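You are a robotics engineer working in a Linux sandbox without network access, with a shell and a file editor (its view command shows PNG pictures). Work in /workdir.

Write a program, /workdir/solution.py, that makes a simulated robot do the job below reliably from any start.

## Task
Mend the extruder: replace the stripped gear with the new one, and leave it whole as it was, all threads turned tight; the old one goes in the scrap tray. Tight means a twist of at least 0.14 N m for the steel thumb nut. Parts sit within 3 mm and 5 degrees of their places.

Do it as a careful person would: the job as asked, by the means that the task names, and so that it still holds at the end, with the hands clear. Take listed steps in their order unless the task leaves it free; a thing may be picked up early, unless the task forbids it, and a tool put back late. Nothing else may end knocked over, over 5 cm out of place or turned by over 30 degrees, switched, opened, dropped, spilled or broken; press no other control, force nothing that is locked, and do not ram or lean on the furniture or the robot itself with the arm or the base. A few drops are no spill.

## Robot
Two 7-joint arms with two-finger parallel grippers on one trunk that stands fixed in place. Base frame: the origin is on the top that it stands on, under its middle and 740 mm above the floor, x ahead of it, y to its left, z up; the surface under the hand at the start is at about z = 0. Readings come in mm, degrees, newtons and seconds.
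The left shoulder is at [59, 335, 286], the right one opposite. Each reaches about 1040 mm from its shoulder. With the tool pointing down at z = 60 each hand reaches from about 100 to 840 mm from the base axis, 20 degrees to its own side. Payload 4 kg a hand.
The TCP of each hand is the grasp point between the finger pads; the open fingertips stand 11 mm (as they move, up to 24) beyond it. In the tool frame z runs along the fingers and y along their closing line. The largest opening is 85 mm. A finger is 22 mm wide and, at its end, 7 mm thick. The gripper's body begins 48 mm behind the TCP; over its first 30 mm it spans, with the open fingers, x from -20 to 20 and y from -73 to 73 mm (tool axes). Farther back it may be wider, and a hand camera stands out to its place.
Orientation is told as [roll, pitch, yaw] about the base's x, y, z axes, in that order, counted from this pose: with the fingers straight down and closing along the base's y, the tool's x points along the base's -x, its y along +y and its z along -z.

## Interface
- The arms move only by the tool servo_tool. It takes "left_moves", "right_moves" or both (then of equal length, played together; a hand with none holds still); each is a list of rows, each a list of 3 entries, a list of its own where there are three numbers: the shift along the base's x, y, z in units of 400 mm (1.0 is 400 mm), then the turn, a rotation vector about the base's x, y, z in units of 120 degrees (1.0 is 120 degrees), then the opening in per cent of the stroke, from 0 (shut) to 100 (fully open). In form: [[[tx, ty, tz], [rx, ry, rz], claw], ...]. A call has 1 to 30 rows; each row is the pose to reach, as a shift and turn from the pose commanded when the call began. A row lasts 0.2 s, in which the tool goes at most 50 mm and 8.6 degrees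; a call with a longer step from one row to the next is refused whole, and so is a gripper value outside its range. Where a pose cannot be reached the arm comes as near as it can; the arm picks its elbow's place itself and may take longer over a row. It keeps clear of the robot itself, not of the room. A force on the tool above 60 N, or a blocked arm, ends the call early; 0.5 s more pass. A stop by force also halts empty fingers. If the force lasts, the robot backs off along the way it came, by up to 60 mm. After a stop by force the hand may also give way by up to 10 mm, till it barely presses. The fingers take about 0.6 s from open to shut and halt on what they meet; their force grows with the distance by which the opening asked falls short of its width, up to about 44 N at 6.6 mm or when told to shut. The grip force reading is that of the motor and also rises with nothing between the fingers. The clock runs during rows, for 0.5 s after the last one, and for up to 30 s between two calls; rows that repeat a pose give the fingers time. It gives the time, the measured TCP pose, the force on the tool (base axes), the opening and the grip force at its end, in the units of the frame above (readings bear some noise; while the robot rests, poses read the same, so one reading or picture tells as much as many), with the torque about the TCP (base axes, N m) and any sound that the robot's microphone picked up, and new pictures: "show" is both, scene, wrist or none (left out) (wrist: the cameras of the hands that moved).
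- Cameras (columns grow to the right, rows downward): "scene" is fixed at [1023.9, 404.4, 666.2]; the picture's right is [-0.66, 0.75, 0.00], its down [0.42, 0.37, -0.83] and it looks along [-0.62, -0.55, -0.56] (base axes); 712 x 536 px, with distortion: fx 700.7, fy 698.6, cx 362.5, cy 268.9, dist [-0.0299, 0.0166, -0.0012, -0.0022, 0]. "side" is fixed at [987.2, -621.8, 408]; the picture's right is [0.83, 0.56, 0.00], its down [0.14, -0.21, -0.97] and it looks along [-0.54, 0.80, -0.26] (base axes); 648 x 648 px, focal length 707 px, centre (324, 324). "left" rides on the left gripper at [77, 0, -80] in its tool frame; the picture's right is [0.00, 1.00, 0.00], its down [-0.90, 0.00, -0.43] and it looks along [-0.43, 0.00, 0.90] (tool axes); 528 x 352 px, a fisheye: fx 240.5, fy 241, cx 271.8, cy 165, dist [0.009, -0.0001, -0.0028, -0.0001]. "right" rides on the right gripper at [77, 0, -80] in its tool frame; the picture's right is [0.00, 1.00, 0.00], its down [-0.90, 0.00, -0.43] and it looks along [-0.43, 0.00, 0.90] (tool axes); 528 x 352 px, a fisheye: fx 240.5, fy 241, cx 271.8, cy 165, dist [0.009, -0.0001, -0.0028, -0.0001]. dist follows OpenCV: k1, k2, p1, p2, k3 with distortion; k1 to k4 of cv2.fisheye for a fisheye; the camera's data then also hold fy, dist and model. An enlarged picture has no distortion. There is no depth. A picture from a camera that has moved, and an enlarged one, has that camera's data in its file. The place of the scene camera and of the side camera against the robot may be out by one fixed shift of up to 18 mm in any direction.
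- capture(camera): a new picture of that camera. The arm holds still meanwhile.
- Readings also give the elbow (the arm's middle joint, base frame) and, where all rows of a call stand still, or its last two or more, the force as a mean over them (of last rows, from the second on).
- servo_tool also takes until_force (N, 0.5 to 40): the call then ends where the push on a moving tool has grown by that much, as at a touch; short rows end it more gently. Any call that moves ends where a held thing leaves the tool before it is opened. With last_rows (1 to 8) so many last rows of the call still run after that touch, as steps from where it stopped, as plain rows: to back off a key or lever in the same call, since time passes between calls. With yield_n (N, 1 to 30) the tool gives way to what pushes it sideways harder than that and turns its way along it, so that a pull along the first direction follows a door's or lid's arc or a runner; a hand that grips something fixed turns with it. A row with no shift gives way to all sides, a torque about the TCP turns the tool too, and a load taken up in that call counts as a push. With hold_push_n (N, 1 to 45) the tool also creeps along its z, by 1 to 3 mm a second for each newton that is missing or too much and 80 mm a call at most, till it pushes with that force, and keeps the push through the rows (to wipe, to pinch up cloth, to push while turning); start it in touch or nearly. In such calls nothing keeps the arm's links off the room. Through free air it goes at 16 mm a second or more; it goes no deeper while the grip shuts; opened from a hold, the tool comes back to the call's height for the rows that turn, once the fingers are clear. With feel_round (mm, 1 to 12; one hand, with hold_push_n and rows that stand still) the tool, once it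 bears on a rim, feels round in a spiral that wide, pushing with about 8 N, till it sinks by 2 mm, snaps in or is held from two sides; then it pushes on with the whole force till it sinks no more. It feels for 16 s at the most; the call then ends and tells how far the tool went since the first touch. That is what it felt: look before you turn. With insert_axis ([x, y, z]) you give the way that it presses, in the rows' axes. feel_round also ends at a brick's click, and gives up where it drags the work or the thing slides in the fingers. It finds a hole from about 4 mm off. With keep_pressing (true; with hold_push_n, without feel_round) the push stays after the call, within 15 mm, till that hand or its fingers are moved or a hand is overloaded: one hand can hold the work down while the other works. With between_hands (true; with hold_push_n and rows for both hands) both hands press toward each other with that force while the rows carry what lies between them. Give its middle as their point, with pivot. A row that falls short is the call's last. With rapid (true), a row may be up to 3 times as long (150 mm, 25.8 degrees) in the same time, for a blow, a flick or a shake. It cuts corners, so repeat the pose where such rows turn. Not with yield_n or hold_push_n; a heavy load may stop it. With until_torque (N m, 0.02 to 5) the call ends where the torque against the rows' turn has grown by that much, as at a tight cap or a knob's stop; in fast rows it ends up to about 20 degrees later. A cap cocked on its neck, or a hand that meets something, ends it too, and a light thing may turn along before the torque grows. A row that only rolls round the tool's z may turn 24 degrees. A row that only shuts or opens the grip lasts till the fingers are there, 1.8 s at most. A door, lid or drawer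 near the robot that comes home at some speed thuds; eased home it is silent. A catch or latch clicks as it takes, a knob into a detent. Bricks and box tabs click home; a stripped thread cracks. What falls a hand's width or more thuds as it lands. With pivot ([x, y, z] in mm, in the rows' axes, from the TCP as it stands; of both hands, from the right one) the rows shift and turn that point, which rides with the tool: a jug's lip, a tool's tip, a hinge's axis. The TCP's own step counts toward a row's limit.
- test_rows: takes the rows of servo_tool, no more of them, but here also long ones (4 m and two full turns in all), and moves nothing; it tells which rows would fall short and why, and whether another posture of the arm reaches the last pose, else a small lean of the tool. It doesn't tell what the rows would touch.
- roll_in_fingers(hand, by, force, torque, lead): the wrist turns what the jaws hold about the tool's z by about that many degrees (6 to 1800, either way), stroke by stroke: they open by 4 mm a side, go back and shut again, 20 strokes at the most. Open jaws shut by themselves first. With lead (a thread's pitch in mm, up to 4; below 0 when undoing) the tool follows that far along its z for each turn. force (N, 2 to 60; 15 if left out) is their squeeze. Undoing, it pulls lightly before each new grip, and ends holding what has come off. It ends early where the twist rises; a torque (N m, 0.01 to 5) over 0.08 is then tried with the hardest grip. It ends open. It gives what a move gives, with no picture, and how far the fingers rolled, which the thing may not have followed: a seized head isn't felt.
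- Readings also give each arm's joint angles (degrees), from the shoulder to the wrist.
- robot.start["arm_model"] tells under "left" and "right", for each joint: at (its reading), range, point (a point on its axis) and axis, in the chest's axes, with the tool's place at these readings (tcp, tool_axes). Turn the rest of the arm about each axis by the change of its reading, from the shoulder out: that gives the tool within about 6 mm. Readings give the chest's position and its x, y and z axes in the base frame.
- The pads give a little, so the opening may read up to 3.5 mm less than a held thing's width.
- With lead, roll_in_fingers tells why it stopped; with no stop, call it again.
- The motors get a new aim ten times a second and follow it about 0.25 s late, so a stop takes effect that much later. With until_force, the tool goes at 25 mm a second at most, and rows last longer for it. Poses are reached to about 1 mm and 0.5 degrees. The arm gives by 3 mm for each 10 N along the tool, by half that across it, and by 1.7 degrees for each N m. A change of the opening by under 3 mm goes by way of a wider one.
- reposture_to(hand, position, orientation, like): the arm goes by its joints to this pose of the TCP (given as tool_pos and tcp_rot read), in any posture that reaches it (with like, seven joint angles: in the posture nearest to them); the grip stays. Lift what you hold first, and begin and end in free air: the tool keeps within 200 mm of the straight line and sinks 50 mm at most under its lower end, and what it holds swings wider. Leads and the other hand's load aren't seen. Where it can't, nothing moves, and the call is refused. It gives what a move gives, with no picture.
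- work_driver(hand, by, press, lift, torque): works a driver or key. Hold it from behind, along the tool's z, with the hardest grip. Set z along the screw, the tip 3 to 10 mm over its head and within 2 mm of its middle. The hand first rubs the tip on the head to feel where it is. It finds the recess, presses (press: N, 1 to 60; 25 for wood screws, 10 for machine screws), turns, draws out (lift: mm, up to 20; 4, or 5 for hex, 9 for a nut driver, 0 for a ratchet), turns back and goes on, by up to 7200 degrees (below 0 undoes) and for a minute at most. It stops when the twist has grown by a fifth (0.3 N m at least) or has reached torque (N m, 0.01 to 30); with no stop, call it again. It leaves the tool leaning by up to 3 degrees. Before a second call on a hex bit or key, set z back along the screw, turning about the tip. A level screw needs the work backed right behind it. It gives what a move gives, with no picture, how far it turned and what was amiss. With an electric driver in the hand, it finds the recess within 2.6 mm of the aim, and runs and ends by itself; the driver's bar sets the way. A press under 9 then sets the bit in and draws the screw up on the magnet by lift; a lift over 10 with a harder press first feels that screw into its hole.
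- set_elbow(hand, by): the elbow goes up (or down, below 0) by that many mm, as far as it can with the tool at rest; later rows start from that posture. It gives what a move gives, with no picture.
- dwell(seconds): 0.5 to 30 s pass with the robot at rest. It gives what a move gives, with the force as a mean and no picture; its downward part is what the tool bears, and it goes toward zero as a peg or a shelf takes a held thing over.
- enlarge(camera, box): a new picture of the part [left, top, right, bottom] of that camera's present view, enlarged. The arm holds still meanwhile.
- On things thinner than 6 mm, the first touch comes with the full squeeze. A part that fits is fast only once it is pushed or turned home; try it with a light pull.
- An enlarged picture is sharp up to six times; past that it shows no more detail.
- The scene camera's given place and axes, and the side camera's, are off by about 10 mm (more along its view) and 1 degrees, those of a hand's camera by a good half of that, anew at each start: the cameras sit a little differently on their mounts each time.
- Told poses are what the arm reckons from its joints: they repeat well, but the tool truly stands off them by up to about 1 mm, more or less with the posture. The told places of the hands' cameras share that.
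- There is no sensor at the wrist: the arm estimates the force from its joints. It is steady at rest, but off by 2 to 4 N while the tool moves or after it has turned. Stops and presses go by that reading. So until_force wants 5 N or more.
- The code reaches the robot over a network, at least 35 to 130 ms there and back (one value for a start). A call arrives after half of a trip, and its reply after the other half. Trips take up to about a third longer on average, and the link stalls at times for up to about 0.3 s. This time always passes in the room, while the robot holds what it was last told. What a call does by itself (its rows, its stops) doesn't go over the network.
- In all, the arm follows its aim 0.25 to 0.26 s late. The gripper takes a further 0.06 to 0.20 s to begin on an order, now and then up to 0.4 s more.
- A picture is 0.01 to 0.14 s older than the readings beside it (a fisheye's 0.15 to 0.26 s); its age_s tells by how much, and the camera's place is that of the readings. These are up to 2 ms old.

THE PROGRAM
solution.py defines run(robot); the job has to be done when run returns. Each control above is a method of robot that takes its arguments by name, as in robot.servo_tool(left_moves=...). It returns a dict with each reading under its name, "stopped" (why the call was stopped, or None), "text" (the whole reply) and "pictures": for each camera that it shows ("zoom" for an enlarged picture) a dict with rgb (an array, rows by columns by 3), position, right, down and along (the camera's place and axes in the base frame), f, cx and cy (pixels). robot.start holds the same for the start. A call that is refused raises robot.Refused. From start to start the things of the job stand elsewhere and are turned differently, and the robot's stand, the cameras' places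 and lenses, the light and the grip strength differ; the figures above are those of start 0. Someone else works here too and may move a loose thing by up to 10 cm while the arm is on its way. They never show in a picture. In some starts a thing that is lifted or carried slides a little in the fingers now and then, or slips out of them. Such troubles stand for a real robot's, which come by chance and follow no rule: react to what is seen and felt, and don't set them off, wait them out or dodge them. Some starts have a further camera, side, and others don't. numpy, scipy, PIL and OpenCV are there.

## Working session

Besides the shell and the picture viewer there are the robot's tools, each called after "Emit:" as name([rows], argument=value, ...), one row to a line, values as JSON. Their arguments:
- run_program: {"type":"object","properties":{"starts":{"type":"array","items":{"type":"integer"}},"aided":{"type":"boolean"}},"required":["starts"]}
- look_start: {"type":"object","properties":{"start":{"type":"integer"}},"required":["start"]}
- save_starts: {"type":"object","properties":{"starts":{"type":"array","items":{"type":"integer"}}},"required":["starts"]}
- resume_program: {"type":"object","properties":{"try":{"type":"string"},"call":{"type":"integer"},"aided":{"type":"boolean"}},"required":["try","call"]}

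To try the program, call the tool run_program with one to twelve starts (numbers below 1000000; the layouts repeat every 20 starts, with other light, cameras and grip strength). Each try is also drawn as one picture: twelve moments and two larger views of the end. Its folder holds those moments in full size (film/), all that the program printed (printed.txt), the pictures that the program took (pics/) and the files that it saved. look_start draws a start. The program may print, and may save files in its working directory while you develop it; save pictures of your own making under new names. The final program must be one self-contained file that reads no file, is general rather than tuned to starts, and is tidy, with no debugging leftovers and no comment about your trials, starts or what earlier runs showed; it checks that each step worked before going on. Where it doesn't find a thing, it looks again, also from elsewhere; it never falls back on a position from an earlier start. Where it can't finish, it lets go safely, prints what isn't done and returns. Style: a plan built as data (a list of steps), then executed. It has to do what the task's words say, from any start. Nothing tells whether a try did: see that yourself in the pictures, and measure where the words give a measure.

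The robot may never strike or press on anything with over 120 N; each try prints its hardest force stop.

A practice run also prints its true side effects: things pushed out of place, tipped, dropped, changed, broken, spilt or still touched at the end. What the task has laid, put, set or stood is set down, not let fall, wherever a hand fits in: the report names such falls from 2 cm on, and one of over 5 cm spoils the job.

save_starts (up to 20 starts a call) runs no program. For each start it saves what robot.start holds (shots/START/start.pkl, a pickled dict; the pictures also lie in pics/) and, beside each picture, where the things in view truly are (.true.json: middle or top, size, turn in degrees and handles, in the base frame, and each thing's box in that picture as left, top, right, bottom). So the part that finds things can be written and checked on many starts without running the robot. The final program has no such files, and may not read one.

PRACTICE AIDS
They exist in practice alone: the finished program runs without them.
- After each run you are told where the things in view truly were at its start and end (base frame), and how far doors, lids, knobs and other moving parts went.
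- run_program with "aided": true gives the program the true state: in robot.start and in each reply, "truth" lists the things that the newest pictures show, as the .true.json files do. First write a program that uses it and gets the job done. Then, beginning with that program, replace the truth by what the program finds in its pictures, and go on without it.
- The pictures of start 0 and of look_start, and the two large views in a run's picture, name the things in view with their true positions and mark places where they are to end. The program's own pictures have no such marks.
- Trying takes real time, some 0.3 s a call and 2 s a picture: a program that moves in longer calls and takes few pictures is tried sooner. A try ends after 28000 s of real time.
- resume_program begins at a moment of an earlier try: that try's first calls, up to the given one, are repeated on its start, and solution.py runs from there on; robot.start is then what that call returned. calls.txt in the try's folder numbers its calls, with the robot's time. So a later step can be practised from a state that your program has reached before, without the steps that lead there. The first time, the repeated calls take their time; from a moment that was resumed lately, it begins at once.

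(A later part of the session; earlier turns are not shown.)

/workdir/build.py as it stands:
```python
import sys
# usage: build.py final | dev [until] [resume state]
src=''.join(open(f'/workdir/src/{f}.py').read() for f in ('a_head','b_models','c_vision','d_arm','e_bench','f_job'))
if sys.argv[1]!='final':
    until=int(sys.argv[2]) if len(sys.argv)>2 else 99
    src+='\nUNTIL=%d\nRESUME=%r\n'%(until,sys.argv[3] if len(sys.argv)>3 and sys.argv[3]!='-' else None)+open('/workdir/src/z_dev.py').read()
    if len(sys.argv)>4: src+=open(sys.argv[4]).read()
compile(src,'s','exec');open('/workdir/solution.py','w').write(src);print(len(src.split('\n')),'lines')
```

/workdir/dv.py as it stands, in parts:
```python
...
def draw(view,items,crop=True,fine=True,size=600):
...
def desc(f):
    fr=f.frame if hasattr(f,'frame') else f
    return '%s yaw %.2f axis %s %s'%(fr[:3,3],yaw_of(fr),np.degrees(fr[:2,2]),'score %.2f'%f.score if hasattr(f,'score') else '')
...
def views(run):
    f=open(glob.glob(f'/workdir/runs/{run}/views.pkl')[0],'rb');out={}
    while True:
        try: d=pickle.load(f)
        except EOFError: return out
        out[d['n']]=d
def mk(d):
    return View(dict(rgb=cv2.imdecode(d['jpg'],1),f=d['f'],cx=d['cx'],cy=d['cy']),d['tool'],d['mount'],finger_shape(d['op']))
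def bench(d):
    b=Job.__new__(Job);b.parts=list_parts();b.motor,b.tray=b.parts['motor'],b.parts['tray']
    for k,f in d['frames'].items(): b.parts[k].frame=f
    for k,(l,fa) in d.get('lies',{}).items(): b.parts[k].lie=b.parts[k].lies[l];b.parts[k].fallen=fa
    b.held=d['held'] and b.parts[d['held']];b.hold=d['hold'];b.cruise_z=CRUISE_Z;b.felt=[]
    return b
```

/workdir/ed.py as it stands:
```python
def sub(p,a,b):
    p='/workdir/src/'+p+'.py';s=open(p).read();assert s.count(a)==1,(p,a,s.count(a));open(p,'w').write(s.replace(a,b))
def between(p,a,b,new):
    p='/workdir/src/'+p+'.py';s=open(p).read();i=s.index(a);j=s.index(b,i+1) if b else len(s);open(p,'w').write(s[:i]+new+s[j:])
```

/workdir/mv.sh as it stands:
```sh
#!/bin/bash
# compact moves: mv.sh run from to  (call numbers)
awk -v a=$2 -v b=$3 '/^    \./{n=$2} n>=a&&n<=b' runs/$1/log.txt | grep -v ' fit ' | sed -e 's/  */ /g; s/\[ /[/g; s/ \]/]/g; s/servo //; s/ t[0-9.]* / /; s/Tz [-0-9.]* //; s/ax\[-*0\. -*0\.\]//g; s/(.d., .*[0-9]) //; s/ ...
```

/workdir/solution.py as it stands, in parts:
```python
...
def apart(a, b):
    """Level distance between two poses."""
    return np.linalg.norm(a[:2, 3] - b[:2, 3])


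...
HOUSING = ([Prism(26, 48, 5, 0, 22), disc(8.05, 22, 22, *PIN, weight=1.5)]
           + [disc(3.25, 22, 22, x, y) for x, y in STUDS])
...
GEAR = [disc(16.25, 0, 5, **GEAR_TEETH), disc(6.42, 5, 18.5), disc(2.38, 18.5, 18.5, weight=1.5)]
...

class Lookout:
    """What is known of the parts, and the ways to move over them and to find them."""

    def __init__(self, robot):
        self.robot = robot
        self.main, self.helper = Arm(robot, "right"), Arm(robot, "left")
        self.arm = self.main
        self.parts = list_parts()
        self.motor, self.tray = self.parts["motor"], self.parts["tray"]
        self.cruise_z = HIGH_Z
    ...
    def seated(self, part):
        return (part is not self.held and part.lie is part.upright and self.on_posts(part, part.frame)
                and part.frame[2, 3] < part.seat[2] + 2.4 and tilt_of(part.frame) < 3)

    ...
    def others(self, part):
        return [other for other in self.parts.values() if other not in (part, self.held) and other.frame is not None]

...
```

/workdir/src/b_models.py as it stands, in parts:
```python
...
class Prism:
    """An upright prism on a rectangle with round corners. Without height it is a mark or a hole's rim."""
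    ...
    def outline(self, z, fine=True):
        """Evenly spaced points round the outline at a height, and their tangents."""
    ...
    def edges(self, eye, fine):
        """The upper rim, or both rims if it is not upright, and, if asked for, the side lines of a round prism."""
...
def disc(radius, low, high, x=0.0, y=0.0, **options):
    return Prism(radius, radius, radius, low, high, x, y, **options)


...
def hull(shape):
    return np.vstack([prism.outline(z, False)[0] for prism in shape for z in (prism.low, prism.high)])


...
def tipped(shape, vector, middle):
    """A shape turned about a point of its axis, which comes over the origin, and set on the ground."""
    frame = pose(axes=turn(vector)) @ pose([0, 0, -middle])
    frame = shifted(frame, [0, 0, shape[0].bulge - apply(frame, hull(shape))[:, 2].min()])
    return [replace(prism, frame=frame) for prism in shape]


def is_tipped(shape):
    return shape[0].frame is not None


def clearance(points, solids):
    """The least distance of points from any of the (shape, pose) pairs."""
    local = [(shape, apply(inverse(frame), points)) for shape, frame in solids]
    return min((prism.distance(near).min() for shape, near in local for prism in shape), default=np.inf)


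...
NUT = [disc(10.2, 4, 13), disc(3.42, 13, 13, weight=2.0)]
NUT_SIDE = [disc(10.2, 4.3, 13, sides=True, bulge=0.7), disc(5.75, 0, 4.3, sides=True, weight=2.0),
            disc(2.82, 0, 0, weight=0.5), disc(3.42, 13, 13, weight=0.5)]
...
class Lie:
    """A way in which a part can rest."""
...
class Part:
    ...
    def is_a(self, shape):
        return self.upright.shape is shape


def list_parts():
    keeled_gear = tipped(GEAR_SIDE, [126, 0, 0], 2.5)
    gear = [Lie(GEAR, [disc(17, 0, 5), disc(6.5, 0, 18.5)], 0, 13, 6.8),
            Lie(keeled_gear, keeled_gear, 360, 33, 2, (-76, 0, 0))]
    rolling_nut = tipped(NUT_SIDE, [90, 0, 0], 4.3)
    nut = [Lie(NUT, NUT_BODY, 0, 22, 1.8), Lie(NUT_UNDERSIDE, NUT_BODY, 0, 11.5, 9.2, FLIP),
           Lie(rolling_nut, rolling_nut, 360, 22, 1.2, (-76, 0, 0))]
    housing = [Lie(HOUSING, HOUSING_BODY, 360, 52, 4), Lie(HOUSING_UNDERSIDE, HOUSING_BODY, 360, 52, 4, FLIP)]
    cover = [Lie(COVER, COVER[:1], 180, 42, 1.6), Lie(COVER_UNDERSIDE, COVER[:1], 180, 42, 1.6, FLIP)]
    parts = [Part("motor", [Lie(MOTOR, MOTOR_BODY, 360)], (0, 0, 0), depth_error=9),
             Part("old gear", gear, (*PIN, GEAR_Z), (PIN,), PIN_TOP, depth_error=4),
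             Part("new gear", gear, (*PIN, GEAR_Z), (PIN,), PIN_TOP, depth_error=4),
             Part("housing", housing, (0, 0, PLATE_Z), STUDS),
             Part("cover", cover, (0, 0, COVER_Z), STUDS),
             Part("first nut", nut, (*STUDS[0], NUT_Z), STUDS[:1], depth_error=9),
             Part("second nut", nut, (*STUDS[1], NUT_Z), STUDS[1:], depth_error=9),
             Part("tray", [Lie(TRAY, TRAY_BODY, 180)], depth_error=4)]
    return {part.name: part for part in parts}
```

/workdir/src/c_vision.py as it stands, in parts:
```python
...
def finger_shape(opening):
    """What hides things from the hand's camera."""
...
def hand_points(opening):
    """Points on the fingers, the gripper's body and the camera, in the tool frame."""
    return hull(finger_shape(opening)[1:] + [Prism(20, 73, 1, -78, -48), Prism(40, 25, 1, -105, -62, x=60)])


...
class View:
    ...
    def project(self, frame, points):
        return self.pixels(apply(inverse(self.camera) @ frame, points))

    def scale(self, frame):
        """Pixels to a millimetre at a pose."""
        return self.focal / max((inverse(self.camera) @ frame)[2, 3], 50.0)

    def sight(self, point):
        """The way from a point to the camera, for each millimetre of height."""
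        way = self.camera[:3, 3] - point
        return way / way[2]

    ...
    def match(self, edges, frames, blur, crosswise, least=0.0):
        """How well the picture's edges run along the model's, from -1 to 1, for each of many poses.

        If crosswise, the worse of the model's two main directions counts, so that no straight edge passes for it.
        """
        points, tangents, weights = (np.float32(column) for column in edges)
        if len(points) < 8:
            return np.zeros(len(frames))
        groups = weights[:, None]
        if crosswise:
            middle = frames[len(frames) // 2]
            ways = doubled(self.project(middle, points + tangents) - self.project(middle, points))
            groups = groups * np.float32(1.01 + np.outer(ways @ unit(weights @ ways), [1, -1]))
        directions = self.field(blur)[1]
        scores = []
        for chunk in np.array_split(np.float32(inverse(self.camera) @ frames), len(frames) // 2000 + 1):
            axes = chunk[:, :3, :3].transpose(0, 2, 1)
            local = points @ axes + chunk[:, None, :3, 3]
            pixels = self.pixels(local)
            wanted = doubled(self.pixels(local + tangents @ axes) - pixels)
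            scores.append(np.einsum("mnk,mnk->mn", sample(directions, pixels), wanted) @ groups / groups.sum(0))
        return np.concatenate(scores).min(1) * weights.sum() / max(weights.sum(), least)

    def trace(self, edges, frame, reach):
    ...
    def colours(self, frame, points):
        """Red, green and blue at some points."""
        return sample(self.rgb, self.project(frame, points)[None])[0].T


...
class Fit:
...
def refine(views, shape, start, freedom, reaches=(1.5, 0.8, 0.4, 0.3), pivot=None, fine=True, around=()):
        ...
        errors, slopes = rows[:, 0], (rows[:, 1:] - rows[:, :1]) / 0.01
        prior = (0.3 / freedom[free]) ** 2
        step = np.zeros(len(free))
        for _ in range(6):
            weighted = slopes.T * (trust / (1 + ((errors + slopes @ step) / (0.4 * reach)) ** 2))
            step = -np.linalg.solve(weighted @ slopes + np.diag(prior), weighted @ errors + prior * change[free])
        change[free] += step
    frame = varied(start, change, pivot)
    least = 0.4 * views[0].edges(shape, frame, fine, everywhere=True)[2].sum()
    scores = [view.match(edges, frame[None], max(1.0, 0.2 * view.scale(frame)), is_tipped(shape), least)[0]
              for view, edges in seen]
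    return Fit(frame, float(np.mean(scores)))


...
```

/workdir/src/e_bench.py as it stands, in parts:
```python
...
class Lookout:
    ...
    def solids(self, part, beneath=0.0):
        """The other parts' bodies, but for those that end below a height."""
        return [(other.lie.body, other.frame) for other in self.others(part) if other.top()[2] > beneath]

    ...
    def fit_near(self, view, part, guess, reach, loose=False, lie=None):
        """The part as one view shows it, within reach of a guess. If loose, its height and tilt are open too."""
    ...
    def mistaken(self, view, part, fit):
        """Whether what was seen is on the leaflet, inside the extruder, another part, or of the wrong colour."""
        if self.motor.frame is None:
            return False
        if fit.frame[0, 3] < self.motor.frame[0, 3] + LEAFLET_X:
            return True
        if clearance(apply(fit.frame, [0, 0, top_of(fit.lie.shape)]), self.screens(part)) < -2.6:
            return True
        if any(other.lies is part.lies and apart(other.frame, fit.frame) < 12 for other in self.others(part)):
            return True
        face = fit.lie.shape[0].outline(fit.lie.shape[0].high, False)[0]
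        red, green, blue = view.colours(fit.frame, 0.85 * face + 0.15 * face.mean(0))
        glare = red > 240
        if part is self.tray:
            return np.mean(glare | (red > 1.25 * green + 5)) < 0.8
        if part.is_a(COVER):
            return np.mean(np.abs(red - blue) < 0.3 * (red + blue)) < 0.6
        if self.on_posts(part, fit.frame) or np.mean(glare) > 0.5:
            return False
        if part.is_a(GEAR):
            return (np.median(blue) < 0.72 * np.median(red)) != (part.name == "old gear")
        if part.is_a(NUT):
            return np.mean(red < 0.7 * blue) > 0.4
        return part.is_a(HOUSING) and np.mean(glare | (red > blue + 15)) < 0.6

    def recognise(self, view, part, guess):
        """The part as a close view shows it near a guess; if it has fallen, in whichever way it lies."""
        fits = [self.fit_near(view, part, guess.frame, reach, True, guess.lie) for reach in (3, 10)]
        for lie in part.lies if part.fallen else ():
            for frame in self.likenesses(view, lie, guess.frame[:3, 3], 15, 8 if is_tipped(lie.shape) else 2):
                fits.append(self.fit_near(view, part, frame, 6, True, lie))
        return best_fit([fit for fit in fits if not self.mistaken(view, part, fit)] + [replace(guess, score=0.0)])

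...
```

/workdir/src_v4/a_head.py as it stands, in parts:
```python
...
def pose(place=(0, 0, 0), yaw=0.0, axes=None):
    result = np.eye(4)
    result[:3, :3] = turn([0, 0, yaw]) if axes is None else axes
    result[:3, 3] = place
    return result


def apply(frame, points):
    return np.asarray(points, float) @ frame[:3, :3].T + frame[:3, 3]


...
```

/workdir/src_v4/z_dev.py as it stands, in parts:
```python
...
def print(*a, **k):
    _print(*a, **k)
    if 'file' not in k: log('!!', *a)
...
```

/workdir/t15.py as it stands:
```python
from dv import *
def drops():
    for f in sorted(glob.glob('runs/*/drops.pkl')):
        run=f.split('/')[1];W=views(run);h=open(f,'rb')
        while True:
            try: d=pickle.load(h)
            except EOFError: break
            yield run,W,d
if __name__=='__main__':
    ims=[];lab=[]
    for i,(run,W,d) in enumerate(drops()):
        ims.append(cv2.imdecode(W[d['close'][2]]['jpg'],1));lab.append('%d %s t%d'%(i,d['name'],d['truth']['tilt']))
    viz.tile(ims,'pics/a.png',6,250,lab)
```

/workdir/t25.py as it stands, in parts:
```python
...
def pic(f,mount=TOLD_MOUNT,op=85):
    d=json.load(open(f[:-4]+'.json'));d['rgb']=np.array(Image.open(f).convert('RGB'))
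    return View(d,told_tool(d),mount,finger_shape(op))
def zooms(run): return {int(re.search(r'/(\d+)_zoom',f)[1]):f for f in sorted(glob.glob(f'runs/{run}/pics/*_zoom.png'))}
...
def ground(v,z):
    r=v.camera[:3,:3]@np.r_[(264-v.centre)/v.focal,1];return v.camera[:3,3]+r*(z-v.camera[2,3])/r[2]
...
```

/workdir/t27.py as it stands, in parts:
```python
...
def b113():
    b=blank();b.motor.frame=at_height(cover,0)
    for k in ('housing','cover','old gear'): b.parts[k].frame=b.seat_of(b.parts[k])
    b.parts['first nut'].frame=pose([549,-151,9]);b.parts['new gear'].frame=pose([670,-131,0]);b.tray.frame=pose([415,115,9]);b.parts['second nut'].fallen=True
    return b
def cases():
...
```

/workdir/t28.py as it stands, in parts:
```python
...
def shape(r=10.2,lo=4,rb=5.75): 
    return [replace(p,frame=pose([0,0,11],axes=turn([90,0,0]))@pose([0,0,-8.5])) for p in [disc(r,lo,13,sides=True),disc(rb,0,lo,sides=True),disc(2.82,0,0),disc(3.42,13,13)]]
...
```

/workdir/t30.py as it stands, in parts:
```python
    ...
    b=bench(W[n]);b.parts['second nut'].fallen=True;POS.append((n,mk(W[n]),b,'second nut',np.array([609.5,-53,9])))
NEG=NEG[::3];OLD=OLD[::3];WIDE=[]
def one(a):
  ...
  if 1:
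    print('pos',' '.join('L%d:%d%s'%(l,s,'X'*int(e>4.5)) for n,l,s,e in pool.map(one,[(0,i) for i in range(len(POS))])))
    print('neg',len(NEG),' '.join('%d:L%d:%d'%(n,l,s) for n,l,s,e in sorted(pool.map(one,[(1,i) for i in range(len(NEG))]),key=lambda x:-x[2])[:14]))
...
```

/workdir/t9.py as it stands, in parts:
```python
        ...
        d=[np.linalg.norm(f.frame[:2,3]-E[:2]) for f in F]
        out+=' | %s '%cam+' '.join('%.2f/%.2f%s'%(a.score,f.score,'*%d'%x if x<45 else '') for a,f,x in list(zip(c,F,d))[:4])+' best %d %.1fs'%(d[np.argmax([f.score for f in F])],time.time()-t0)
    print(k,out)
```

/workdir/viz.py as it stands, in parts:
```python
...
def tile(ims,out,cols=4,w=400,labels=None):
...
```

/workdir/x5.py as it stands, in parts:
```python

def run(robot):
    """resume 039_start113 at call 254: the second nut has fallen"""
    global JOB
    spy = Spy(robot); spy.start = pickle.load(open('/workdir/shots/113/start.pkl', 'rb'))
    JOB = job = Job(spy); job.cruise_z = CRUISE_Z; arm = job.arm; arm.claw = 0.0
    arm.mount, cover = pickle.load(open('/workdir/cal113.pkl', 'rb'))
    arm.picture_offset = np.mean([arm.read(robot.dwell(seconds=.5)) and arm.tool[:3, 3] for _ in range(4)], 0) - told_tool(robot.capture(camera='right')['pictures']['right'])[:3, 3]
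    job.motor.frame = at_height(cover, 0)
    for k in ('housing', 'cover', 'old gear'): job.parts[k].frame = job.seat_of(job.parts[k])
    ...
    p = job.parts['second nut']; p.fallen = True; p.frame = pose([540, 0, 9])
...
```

```bash
cd /workdir; grep -v "   fit \|^    \." runs/042_start113/log.txt | sed 's/  */ /g; s/ax\[-*0\. -*0\.\]//; s/(\[549[^)]*), //' | cut -c1-150 | head -12; n=$(grep MEASURE runs/042_start113/log.txt | sed -n 2p | awk '{print $2}'); F=1 J=1 ./mv.sh 042_start113 $((n+1)) $((n+9)) | grep -v "PICK\|!!"; python -c "
from PIL import Image
Image.open('runs/042_start113/film.png').crop((0,600,1280,1000)).save('pics/a.png')"
```

```text
STEP 0
 MEASURE 38 second nut L2 [617.48 -3.5 9. ] y129.6  s0.63 [([619.0, -2.0, 20.0], 128.0, 90, [7.0, 33.0])]
 FEEL short -0.00
 PICK second nut False [ -0.42 0.18 -25.26] y-89.5 ax[0. 0.2] [([619.0, -2.0, 20.0], 128.0, 90, [6.0, 33.0])]
 FEEL short 0.64
 MEASURE 70 second nut L2 [610.63 -50.42 9. ] y-89.9  s0.47 [([608.0, -50.0, 20.0], -90.0, 90, [6.0, 33.0])]
 MEASURE 125 second nut L2 [610.15 -50.55 9. ] y-89.8  s0.48 [([608.0, -50.0, 20.0], -90.0, 90, [6.0, 33.0])]
 MEASURE 130 second nut L0 [475.88 -12.68 71.33] y-0.1  s0.37 [([608.0, -50.0, 20.0], -90.0, 90, [6.0, 33.0])]
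 MEASURE 135 second nut L2 [610.15 -50.3 9. ] y-90.5  s0.57 [([608.0, -50.0, 20.0], -90.0, 90, [6.0, 33.0])]
 FEEL short 21.49
!! undo the second thumb nut: the fingers met something on their way to the second nut
 MEASURE 162 second nut L2 [610.43 -50.72 9. ] y-89.9  s0.58 [([608.0, -50.0, 20.0], -90.0, 90, [6.0, 33.0])]
 . 71 [611.2 -50.7 134.2] [0.2 -0.1 -90.2] F [-5.1 -0.8 -4.7] op 35.2 0.1 j [8 59 -49 59 42 77 40] 
 . 72 [489.7 -85.9 286.2] [0. 0. -90.] F [-4.8 -1.6 -3.7] op 35.2 0.1 j [-1 37 -58 74 31 84 36] 
 . 79 [490.2 -85.5 286.3] [-0.2 -0.2 179.7] F [-5.8 -2.4 -4.2] op 35.2 0.1 j [38 27 14 76 -7 78 -24] 
```

View /workdir/pics/a.png

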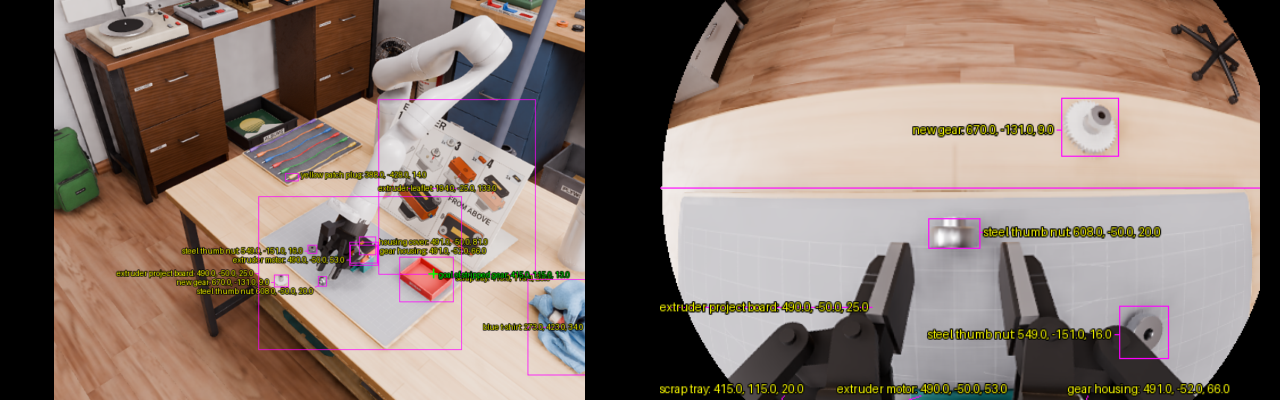

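```bash
cd /workdir && cat > e.py <<'EOF'
from ed import *
between('c_vision','def hand_points','\n\n# ------','''def hand_points(opening):
    """Points on the fingers, the gripper's body, the camera and the wrist, in the tool frame."""
    wrist = [disc(42, z - 15, z) for z in (-74, -104, -134)]
    return hull(finger_shape(opening)[1:] + [Prism(20, 73, 1, -78, -48), Prism(40, 25, 1, -105, -62, x=60)] + wrist)
''')
EOF
python e.py; timeout 300 python - <<'EOF'
from dv import *
ims=[];lab=[]
for run,ns,c,y in (('041',(148,272,297,298,300),[609.5,-55.4,9],179),('042',(67,70,125,135),[610.2,-50.4,9],-90)):
  W=views(run+'_start113')
  for n in ns:
    if n not in W: continue
    d=W[n];v=mk(d);b=bench(d);p=b.parts['second nut'];p.fallen=True;l=p.lies[2]
    f=b.recognise(v,p,Fit(pose(c),1,p.lies[0]));g=b.fit_near(v,p,pose(c,y),3,True,l);print(n,desc(f),'|',desc(g));ims.append(draw(v,[(f.lie.shape,f.frame)],size=250));lab.append(str(n))
viz.tile(ims[:6],'pics/a.png',6,250,lab[:6])
EOF
```

```text
148 [609.56 -55.46  10.61] yaw 178.74 axis [0. 0.] score 0.59 | [610.05 -55.47   9.86] yaw 179.00 axis [0. 0.] score 0.66
272 [609.03 -46.6    6.46] yaw -0.37 axis [0. 0.] score 0.58 | [610.55 -55.49   9.07] yaw 177.87 axis [0. 0.] score 0.48
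297 [608.93 -50.    12.21] yaw 0.05 axis [0. 0.] score 0.45 | [611.41 -55.79  13.31] yaw 177.73 axis [0. 0.] score 0.23
298 [609.09 -46.7    9.77] yaw -0.57 axis [0. 0.] score 0.62 | [609.04 -55.55  10.31] yaw 178.78 axis [0. 0.] score 0.59
300 [609.17 -47.07  12.17] yaw 0.22 axis [0. 0.] score 0.40 | [609.05 -55.45  10.62] yaw 178.52 axis [0. 0.] score 0.68
67 [610.81 -50.42   5.08] yaw -90.01 axis [0. 0.] score 0.47 | [610.81 -50.42   5.12] yaw -90.02 axis [0. 0.] score 0.47
70 [610.59 -50.41   8.91] yaw -90.10 axis [0. 0.] score 0.47 | [610.59 -50.43   8.92] yaw -89.93 axis [0. 0.] score 0.47
125 [610.89 -50.36   8.8 ] yaw -89.99 axis [0. 0.] score 0.44 | [610.88 -50.36   8.8 ] yaw -89.99 axis [0. 0.] score 0.44
135 [610.72 -50.24   9.21] yaw -90.02 axis [0. 0.] score 0.43 | [610.72 -50.24   9.2 ] yaw -90.02 axis [0. 0.] score 0.43
```

View /workdir/pics/a.png

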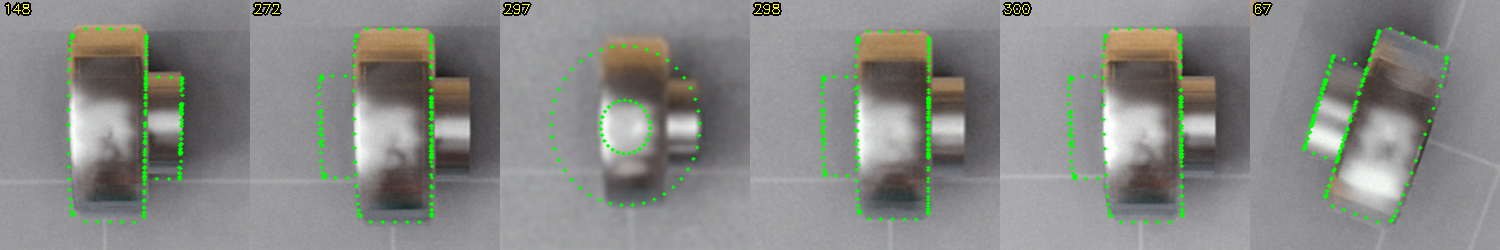

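```bash
cd /workdir && cat > e.py <<'EOF'
from ed import *
sub('c_vision','''        return np.concatenate(scores).min(1) * weights.sum() / max(weights.sum(), least)
''','''        scores = np.concatenate(scores)
        scores = np.sqrt(np.maximum(scores, 0).prod(1)) if crosswise else scores[:, 0]
        return scores * weights.sum() / max(weights.sum(), least)
''')
sub('c_vision',"If crosswise, the worse of the model's two main directions counts, so that no straight edge passes for it.","If crosswise, both of the model's main directions must match, so that no straight edge passes for it.")
EOF
python e.py; cat > t32.py <<'EOF'
from t27 import *
POS=[(*c[:4],pose([617.3,-3.3,9],128.4) if c[0]>200 else pose([519.5,265.5,0],86)) for c in cases() if c[0] in (308,314,320,357,359,363,537,550,682,827,145,148)]
for run,ns,c,y in (('041',(148,272,297,298,300,304),[609.3,-55.4,9],179),('042',(67,70,125,135),[610.2,-50.4,9],-90)):
    W=views(run+'_start113')
    POS+=[(n,mk(W[n]),bench(W[n]),'second nut',pose(c,y)) for n in ns]
def lie(r=10.2,b=.7,rb=5.75,bb=0,wb=2,we=0,lo=4.3,h=.5):
    sh=tipped([disc(r,lo,13,sides=True,bulge=b),disc(rb,0,lo,sides=True,bulge=bb,weight=wb),disc(2.82,0,0,weight=h),disc(3.42,13,13,weight=h)]+[disc(rb,0,0,weight=we)]*(we>0),[90,0,0],4.3)
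    return Lie(sh,sh,360,22,1.2,(-76,0,0))
if __name__=='__main__':
  for kw in eval(sys.argv[1]):
    l=lie(**kw);S=np.array([[b.fit_near(v,b.parts[name],g,3,True,l).score for g in (f,f@pose([0,-8.7,0],180))] for n,v,b,name,f in POS])
    print(kw,'true %.2f'%S[:,0].mean(),np.sort(S[:,0])[:3],'margin %.2f'%(S[:,0]-S[:,1]).mean(),np.sort(S[:,0]-S[:,1])[:4])
EOF
OMP_NUM_THREADS=1 timeout 500 python -u t32.py "[{},dict(b=.3),dict(b=.5,bb=.25),dict(b=.3,bb=.25),dict(b=.3,bb=.25,wb=1,we=.7),dict(b=.5,bb=.25,wb=1,we=.7,lo=4),dict(b=.5,bb=.25,wb=1,we=.7,lo=4.6),dict(b=.5,bb=.25,wb=1,we=.7,h=.25),dict(b=.1,bb=.1,wb=1,we=.7),dict(b=.5,bb=.25,wb=1.5,we=1.5)]"
```

```text
{} true 0.60 [0.37 0.42 0.51] margin 0.23 [-0.03  0.09  0.11  0.14]
{'b': 0.3} true 0.56 [0.4  0.41 0.47] margin 0.21 [0.   0.05 0.07 0.13]
{'b': 0.5, 'bb': 0.25} true 0.54 [0.36 0.44 0.45] margin 0.16 [-0.09 -0.03  0.03  0.04]
{'b': 0.3, 'bb': 0.25} true 0.52 [0.38 0.38 0.39] margin 0.17 [-0.    0.04  0.04  0.09]
{'b': 0.3, 'bb': 0.25, 'wb': 1, 'we': 0.7} true 0.54 [0.39 0.4  0.4 ] margin 0.17 [-0.03  0.03  0.04  0.1 ]
{'b': 0.5, 'bb': 0.25, 'wb': 1, 'we': 0.7, 'lo': 4} true 0.55 [0.33 0.42 0.44] margin 0.18 [-0.13  0.05  0.06  0.06]
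{'b': 0.5, 'bb': 0.25, 'wb': 1, 'we': 0.7, 'lo': 4.6} true 0.53 [0.43 0.43 0.43] margin 0.17 [0.04 0.04 0.07 0.09]
{'b': 0.5, 'bb': 0.25, 'wb': 1, 'we': 0.7, 'h': 0.25} true 0.55 [0.4  0.41 0.45] margin 0.16 [-0.06  0.02  0.04  0.05]
{'b': 0.1, 'bb': 0.1, 'wb': 1, 'we': 0.7} true 0.53 [0.39 0.39 0.4 ] margin 0.17 [-0.01  0.04  0.06  0.1 ]
{'b': 0.5, 'bb': 0.25, 'wb': 1.5, 'we': 1.5} true 0.54 [0.35 0.41 0.43] margin 0.18 [-0.04  0.05  0.07  0.07]
```

```bash
cd /workdir && OMP_NUM_THREADS=1 timeout 500 python -u t32.py "[dict(rb=5.5),dict(rb=5.5,lo=4.6,b=.5),dict(rb=5.5,lo=4.6,b=.5,wb=1.5,we=1),dict(rb=5.35,lo=4.5,b=.5),dict(rb=5.5,lo=4.5,r=9.9,b=.9),dict(rb=5.6,lo=4.5,r=9.9,b=.7,wb=1.5,we=1),dict(rb=5.5,lo=4.5,r=9.9,b=.9,wb=3)]"
```

```text
{'rb': 5.5} true 0.61 [0.4  0.46 0.51] margin 0.24 [-0.01  0.11  0.13  0.17]
{'rb': 5.5, 'lo': 4.6, 'b': 0.5} true 0.57 [0.43 0.44 0.44] margin 0.24 [0.06 0.1  0.11 0.15]
{'rb': 5.5, 'lo': 4.6, 'b': 0.5, 'wb': 1.5, 'we': 1} true 0.58 [0.42 0.48 0.5 ] margin 0.25 [0.08 0.11 0.16 0.17]
{'rb': 5.35, 'lo': 4.5, 'b': 0.5} true 0.61 [0.45 0.49 0.51] margin 0.25 [0.09 0.1  0.13 0.16]
{'rb': 5.5, 'lo': 4.5, 'r': 9.9, 'b': 0.9} true 0.60 [0.44 0.47 0.48] margin 0.24 [0.06 0.06 0.08 0.18]
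{'rb': 5.6, 'lo': 4.5, 'r': 9.9, 'b': 0.7, 'wb': 1.5, 'we': 1} true 0.58 [0.43 0.45 0.48] margin 0.21 [0.07 0.09 0.12 0.16]
{'rb': 5.5, 'lo': 4.5, 'r': 9.9, 'b': 0.9, 'wb': 3} true 0.60 [0.42 0.47 0.47] margin 0.27 [0.08 0.11 0.17 0.18]
```

```bash
cd /workdir && cat > e.py <<'EOF'
from ed import *
sub('b_models','disc(10.2, 4.3, 13, sides=True, bulge=0.7), disc(5.75, 0, 4.3, sides=True, weight=2.0),','disc(10.2, 4.5, 13, sides=True, bulge=0.6), disc(5.4, 0, 4.5, sides=True, weight=2.5),')
sub('b_models','[90, 0, 0], 4.3)','[90, 0, 0], 4.5)')
sub('e_bench','15, 8 if is_tipped','15, 12 if is_tipped')
EOF
python e.py; sed -i "s/'X'\*int(e>4.5)/'X'*int(e>5.2)/" t30.py; ulimit -v 3000000; OMP_NUM_THREADS=1 OPENBLAS_NUM_THREADS=1 timeout 560 python -u t30.py; python build.py dev 99 - x5.py
```

```text
pos L2:59 L2:54 L2:48 L2:55 L2:60 L2:61 L2:61 L2:65 L2:54 L2:47 L2:54 L2:49 L2:53 L2:58 L2:52 L2:52 L2:49 L2:54 L2:51 L2:60 L2:72 L2:49 L2:71 L2:56 L2:82 L2:83 L2:85 L0:44 L2:76 L2:83 L2:72
neg 43 689:L2:60 313:L1:48 625:L2:48 614:L2:46 607:L2:43 545:L2:41 644:L2:41 336:L2:39 815:L2:39 637:L2:36 330:L2:35 300:L1:34 743:L2:34 670:L2:33
old 1:L1:73 1:L1:73 2:L1:75 4:L0:63 5:L0:0 5:L0:0 8:L1:51 9:L0:90 10:L1:72 10:L1:77 11:L1:71 15:L1:85 22:L1:72 22:L1:67 26:L0:74
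1650 lines
```

Emit:
resume_program(try="039_start113", call=254, aided=true)

```text
start 113: the program ran to its end; ended at 716 s after 76 calls; force stops 0; side effects: none; picture: runs/043_start113/film.png
truly, at the start (base frame, mm): new gear middle [670.0, -131.0, 9.0], turned 46.0 degrees; gear housing middle [490.0, -51.0, 66.0], turned 90.0 degrees; housing cover middle [490.0, -50.0, 81.0], turned 90.0 degrees; steel thumb nut middle [504.0, -89.0, 92.0], turned 90.0 degrees; steel thumb nut middle [476.0, -11.0, 92.0], turned 90.0 degrees; scrap tray top [415.0, 115.0, 13.0], turned 90.0 degrees; scrap tray middle [415.0, 115.0, 20.0], turned 90.0 degrees; extruder motor middle [490.0, -50.0, 53.0], turned 90.0 degrees; extruder project board middle [490.0, -50.0, 25.0], turned 90.0 degrees; extruder leaflet middle [194.0, -25.0, 133.0], turned 87.0 degrees; yellow patch plug middle [388.0, -428.0, 14.0], turned 90.0 degrees; yellow patch lead middle [255.0, -428.0, 12.0]; blue t-shirt middle [273.0, 423.0, 34.0], its own corners (two of the hem, then the upper outer ends) [[274.0, 492.0, 2.0], [273.0, 436.0, 1.0], [180.0, 395.0, 1.0], [355.0, 482.0, 5.0]], the middle of its top edge [268.0, 332.0, 2.0], 21% lying open
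truly, at the end (base frame, mm): new gear middle [670.0, -131.0, 9.0], turned 46.0 degrees; gear housing middle [490.0, -52.0, 66.0], turned 90.0 degrees; housing cover middle [490.0, -51.0, 82.0], turned 90.0 degrees; steel thumb nut middle [549.0, -151.0, 16.0], turned 126.0 degrees; steel thumb nut middle [617.0, -60.0, 16.0], turned -133.0 degrees; scrap tray top [415.0, 115.0, 13.0], turned 90.0 degrees; extruder motor middle [490.0, -50.0, 53.0], turned 90.0 degrees; extruder project board middle [490.0, -50.0, 25.0], turned 90.0 degrees; scrap tray middle [415.0, 115.0, 20.0], turned 90.0 degrees; blue t-shirt middle [273.0, 423.0, 34.0], its own corners (two of the hem, then the upper outer ends) [[274.0, 492.0, 2.0], [273.0, 436.0, 1.0], [180.0, 395.0, 1.0], [355.0, 482.0, 5.0]], the middle of its top edge [268.0, 332.0, 2.0], 21% lying open; extruder leaflet middle [194.0, -25.0, 133.0], turned 87.0 degrees
True [616.11 -59.77   9.  ] y-0.1 ax[0. 0.]
```

```bash
cd /workdir; grep -v "   fit \|^    \." runs/043_start113/log.txt | sed 's/  */ /g; s/ax\[-*0\. -*0\.\]//; s/(\[549[^)]*), //' | cut -c1-130 | head -12; cat > t33.py <<'EOF'
from t30 import *
def band(v,f):
    x=np.arange(-8,8.1,1);g=v.colours(f.frame,np.c_[x,0*x-4.2,10.8+np.sqrt(10.4**2-x*x)]);m=g.mean(0)
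    return 'ptp %.2f sat %.2f'%(np.ptp(m)/m.max(),np.median(abs(g[0]-g[2])/(g[0]+g[2])))
ims=[];lab=[]
for n,v,b,name,c in NEG:
    if n in (689,625,614,607,545,644):
        p=b.parts[name];f=b.recognise(v,p,Fit(pose(c),1,p.lies[0]));v.fields.clear();print(n,desc(f),band(v,f),'%.1f'%clearance(apply(f.frame,hull(f.lie.body)),b.solids(p)));ims.append(draw(v,[(f.lie.shape,f.frame)],size=250));lab.append(str(n))
viz.tile(ims,'pics/a.png',6,250,lab)
import t32
for n,v,b,name,g in t32.POS:
    p=b.parts[name];f=b.fit_near(v,p,g,3,True,p.lies[2]);v.fields.clear();print(band(v,f).replace('ptp ','').replace(' sat ','/'),end=' ')
EOF
OMP_NUM_THREADS=1 timeout 400 python t33.py
```

```text
STEP 0
 MEASURE 8 second nut L2 [617.51 -3.13 9. ] y129.0  s0.59 [([619.0, -2.0, 20.0], 128.0, 90, [7.0, 33.0])]
 FEEL short -0.40
 PICK second nut False [ -0.71 0.12 -25.08] y-89.7 ax[-0. 0.3] [([619.0, -2.0, 20.0], 128.0, 90, [6.0, 33.0])]
 FEEL short 0.52
 MEASURE 49 second nut L2 [609.88 -49.94 9. ] y29.7  s0.60 [([611.0, -52.0, 20.0], 30.0, 90, [6.0, 33.0])]
 FEEL short -0.39
 PICK second nut False [ 4.82 0.03 -29.78] y91.8 ax[-35.2 -0.2] [([611.0, -52.0, 20.0], 29.0, 90, [6.0, 33.0])]
 FEEL short 1.08
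 MEASURE 71 second nut L0 [616.11 -59.77 9. ] y-0.1  s0.86 [([617.0, -60.0, 16.0], -133.0, 0, [9.0, 22.0])]
!! True [616.11 -59.77 9. ] y-0.1  
545 [506.91 -12.24   8.74] yaw 20.05 axis [0. 0.] score 0.42 ptp 0.66 sat 0.21 0.4
607 [507.17 -11.45   8.56] yaw 17.91 axis [0. 0.] score 0.44 ptp 0.68 sat 0.15 1.3
614 [508.34 -13.14  10.28] yaw -3.73 axis [0. 0.] score 0.46 ptp 0.67 sat 0.43 1.5
625 [515.02 -89.14   8.87] yaw 16.54 axis [0. 0.] score 0.49 ptp 0.59 sat 0.08 -5.5
644 [381.75  75.1    8.02] yaw 88.15 axis [0. 0.] score 0.41 ptp 0.22 sat 0.38 -2.0
689 [ 548.89 -108.83    9.04] yaw -101.87 axis [0. 0.] score 0.60 ptp 0.69 sat 0.01 15.9
0.70/0.00 0.70/0.00 0.69/0.00 0.71/0.00 0.50/0.01 0.75/0.01 0.71/0.01 0.73/0.00 0.70/0.01 0.71/0.00 0.51/0.02 0.54/0.02 0.71/0.07 0.72/0.05 0.71/0.02 0.70/0.05 0.72/0.06 0.74/0.02 0.67/0.00 0.71/0.01 0.71/0.00 0.70/0.01 
```

View /workdir/pics/a.png

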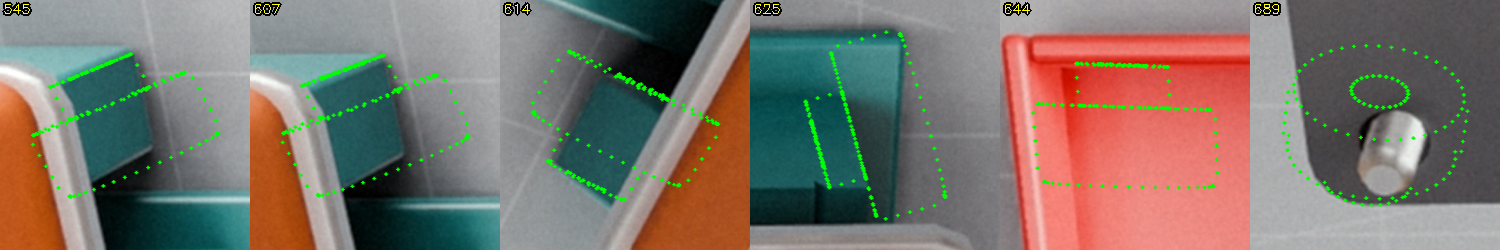

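```bash
cd /workdir && cat > e.py <<'EOF'
from ed import *
sub('e_bench','''        if part.is_a(NUT):
            return np.mean(red < 0.7 * blue) > 0.4
''','''        if part.is_a(NUT) and is_tipped(fit.lie.shape):
            tread = bulk.outline((bulk.low + bulk.high) / 2)[0]
            red, _, blue = view.colours(fit.frame, tread[tread[:, 2] > 1.6 * bulk.half_x])
            return np.mean(np.abs(red - blue) < 0.2 * (red + blue)) < 0.8 or np.ptp(red) < 0.25 * red.max()
''')
sub('e_bench','''        face = fit.lie.shape[0].outline(fit.lie.shape[0].high, False)[0]
''','''        bulk = fit.lie.shape[0]
        face = bulk.outline(bulk.high, False)[0]
''')
sub('c_vision','least = 0.4 * views[0]','least = (0.75 if is_tipped(shape) else 0.4) * views[0]')
EOF
python e.py; sed -i 's/NEG=NEG\[::3\]/NEG=NEG[::3]+NEG[1::6]/' t30.py; ulimit -v 3000000; OMP_NUM_THREADS=1 OPENBLAS_NUM_THREADS=1 timeout 570 python -u t30.py
```

```text
pos L2:59 L2:54 L2:48 L2:55 L2:60 L2:61 L2:61 L2:65 L2:54 L2:47 L2:54 L2:49 L2:53 L2:58 L2:52 L2:52 L2:49 L2:54 L2:51 L2:60 L2:72 L2:49 L2:71 L2:56 L2:82 L2:83 L2:85 L0:44 L2:76 L2:83 L2:72
neg 64 599:L2:59 313:L1:48 614:L0:36 300:L1:34 700:L0:34 772:L0:34 826:L0:33 306:L0:32 625:L0:32 689:L2:32 552:L0:31 670:L1:31 815:L1:31 556:L2:31
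old 1:L1:73 1:L1:73 2:L1:75 4:L0:63 5:L0:0 5:L0:0 8:L1:51 9:L0:90 10:L1:72 10:L1:77 11:L1:71 15:L1:85 22:L1:72 22:L1:67 26:L0:74
```

```bash
cd /workdir && cat > t34.py <<'EOF'
from t27 import *
Z=zooms('039_start113');ims=[];lab=[];b=b113();p=b.parts['second nut']
v=pic(Z[599],mount,35);c=ground(v,20)-[0,0,11]
f=b.recognise(v,p,Fit(pose(c),1,p.lies[0]));print(desc(f));ims.append(draw(v,[(f.lie.shape,f.frame)],size=250));lab.append('599')
R=[]
for n,fn in Z.items():
    v=pic(fn,mount,35)
    for k in ([497,-106,66],[497,6,66]):
        u=v.project(pose(),[k])[0]
        if 295<n<700 and not 375<n<530 and v.focal>800 and (abs(u-264)<190).all() and len(R)<60:
            for z in (9,86):
                c=k+v.sight(np.array(k))*(z+11-66)-[0,0,11];f=b.recognise(v,p,Fit(pose(c),1,p.lies[0]))
                R.append((f.score,n,p.lies.index(f.lie),f.frame[:3,3],draw(v,[(f.lie.shape,f.frame)],size=250)))
R.sort(key=lambda r:-r[0]);print(len(R))
for r in R[:5]: print(r[:4]);ims.append(r[4]);lab.append(str(r[1]))
viz.tile(ims,'pics/a.png',6,250,lab)
EOF
OMP_NUM_THREADS=1 timeout 500 python t34.py
```

```text
[519.55 -99.75  12.54] yaw -0.71 axis [0. 0.] score 0.59
52
(0.49829182028770447, 302, 2, array([508.92,  -8.85,  86.23]))
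(0.48784321546554565, 301, 2, array([514.87,   0.03,  91.09]))
(0.43107664585113525, 677, 0, array([503.93, -87.12,  82.31]))
(0.39772260189056396, 659, 2, array([496.19,  -0.6 ,  84.02]))
(0.3526421785354614, 352, 0, array([493.11,   0.43,  91.12]))
```

View /workdir/pics/a.png

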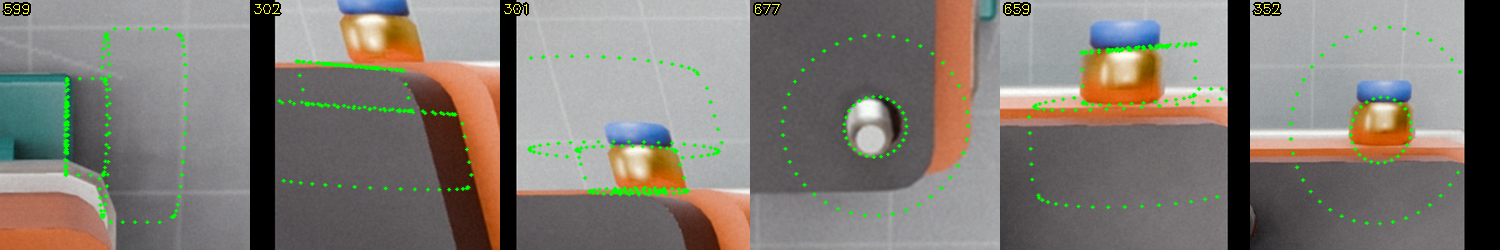

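```bash
cd /workdir && cat > t35.py <<'EOF'
from t27 import *
import t32
def wheel(v,f):
    bulk=f.lie.shape[0];t=bulk.outline((bulk.low+bulk.high)/2)[0];r=v.colours(f.frame,t[t[:,2]>1.6*bulk.half_x])[0]
    return '%.2f/%.2f'%(v.match(v.edges([bulk],f.frame),f.frame[None],max(1,.2*v.scale(f.frame)),True)[0],np.ptp(r)/r.max())
for n,v,b,name,g in t32.POS:
    p=b.parts[name];f=b.fit_near(v,p,g,3,True,p.lies[2]);print(wheel(v,f),end=' ');v.fields.clear()
print();Z=zooms('039_start113');b=b113();p=b.parts['second nut']
for n,c in ((599,[519.5,-99.7,12.5]),(302,[508.9,-8.8,86]),(301,[514.9,0,91]),(659,[496,-.6,84])):
    v=pic(Z[n],mount,35);f=b.recognise(v,p,Fit(pose(c),1,p.lies[0]));print(n,p.lies.index(f.lie),'%.2f'%f.score,wheel(v,f) if is_tipped(f.lie.shape) else '')
EOF
OMP_NUM_THREADS=1 timeout 300 python t35.py; sed -n '/def mistaken/,/def recognise/p' src/e_bench.py
```

```text
0.46/0.64 0.54/0.66 0.42/0.63 0.62/0.67 0.64/0.50 0.58/0.70 0.56/0.69 0.55/0.69 0.26/0.65 0.43/0.66 0.51/0.50 0.57/0.51 0.83/0.72 0.83/0.80 0.52/0.70 0.84/0.73 0.83/0.74 0.49/0.75 0.32/0.65 0.46/0.68 0.48/0.68 0.51/0.68 
599 2 0.60 0.22/0.39
302 2 0.50 0.00/1.00
301 2 0.47 0.04/1.00
659 2 0.40 0.00/1.00
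    def mistaken(self, view, part, fit):
        """Whether what was seen is on the leaflet, inside the extruder, another part, or of the wrong colour."""
        if self.motor.frame is None:
            return False
        if fit.frame[0, 3] < self.motor.frame[0, 3] + LEAFLET_X:
            return True
        if clearance(apply(fit.frame, [0, 0, top_of(fit.lie.shape)]), self.screens(part)) < -2.6:
            return True
        if any(other.lies is part.lies and apart(other.frame, fit.frame) < 12 for other in self.others(part)):
            return True
        bulk = fit.lie.shape[0]
        face = bulk.outline(bulk.high, False)[0]
        red, green, blue = view.colours(fit.frame, 0.85 * face + 0.15 * face.mean(0))
        glare = red > 240
        if part is self.tray:
            return np.mean(glare | (red > 1.25 * green + 5)) < 0.8
        if part.is_a(COVER):
            return np.mean(np.abs(red - blue) < 0.3 * (red + blue)) < 0.6
        if self.on_posts(part, fit.frame) or np.mean(glare) > 0.5:
            return False
        if part.is_a(GEAR):
            return (np.median(blue) < 0.72 * np.median(red)) != (part.name == "old gear")
        if part.is_a(NUT) and is_tipped(fit.lie.shape):
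            tread = bulk.outline((bulk.low + bulk.high) / 2)[0]
            red, _, blue = view.colours(fit.frame, tread[tread[:, 2] > 1.6 * bulk.half_x])
            return np.mean(np.abs(red - blue) < 0.2 * (red + blue)) < 0.8 or np.ptp(red) < 0.25 * red.max()
        return part.is_a(HOUSING) and np.mean(glare | (red > blue + 15)) < 0.6

    def recognise(self, view, part, guess):
```

```bash
cd /workdir && cat > e.py <<'EOF'
from ed import *
between('e_bench','        if part.is_a(NUT) and is_tipped(fit.lie.shape):\n            tread','        return part.is_a(HOUSING)','')
sub('e_bench','''        if any(other.lies is part.lies and apart(other.frame, fit.frame) < 12 for other in self.others(part)):
            return True
        bulk = fit.lie.shape[0]
        face = bulk.outline(bulk.high, False)[0]
''','''        alike = [other for other in self.others(part)
                 if other.lies is part.lies or (part.is_a(NUT) and other.is_a(GEAR) and not self.seated(other))]
        if any(apart(other.frame, fit.frame) < 12 for other in alike):
            return True
        if part.is_a(NUT) and is_tipped(fit.lie.shape):
            return not steel_wheel_shows(view, fit.lie.shape[0], fit.frame)
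        face = fit.lie.shape[0].outline(fit.lie.shape[0].high, False)[0]
''')
sub('e_bench','''class Lookout:
''','''def steel_wheel_shows(view, wheel, frame):
    """Whether a standing wheel shows its outline, and a tread that is grey and glints."""
    tread = wheel.outline((wheel.low + wheel.high) / 2)[0]
    red, _, blue = view.colours(frame, tread[tread[:, 2] > 1.6 * wheel.half_x])
    outline = view.match(view.edges([wheel], frame), frame[None], max(1.0, 0.2 * view.scale(frame)), True)[0]
    return outline > 0.25 and np.ptp(red) > 0.42 * red.max() and np.mean(np.abs(red - blue) < 0.2 * (red + blue)) > 0.8


class Lookout:
''')
EOF
python e.py; python build.py final; python lint.py; cp solution.py final_v5.py; rm -rf src_v5; cp -r src src_v5; md5sum solution.py; sed -i 's/NEG=NEG\[::3\]+NEG\[1::6\]/NEG=NEG[1::6]+NEG[2::6]/' t30.py; ulimit -v 3000000; OMP_NUM_THREADS=1 OPENBLAS_NUM_THREADS=1 timeout 500 python -u t30.py
```

```text
1570 lines
unused def run
[] []
831d08125a767db2c3b9fdaacdc9a412  solution.py
pos L2:59 L2:54 L2:48 L2:55 L2:60 L2:61 L2:61 L2:65 L2:54 L2:47 L2:54 L2:49 L2:53 L2:58 L2:52 L2:52 L2:49 L2:54 L2:51 L2:60 L2:72 L2:49 L2:71 L2:56 L2:82 L2:83 L2:85 L0:44 L2:76 L2:83 L2:72
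neg 42 599:L0:35 826:L0:33 302:L0:33 557:L0:33 579:L0:31 669:L1:31 742:L1:31 714:L0:30 814:L1:30 301:L0:28 556:L0:26 642:L1:26 688:L2:26 319:L0:25
old 1:L1:73 1:L1:73 2:L1:75 4:L0:63 5:L0:0 5:L0:0 8:L1:51 9:L0:90 10:L1:72 10:L1:77 11:L1:71 15:L1:85 22:L1:72 22:L1:67 26:L0:74
```

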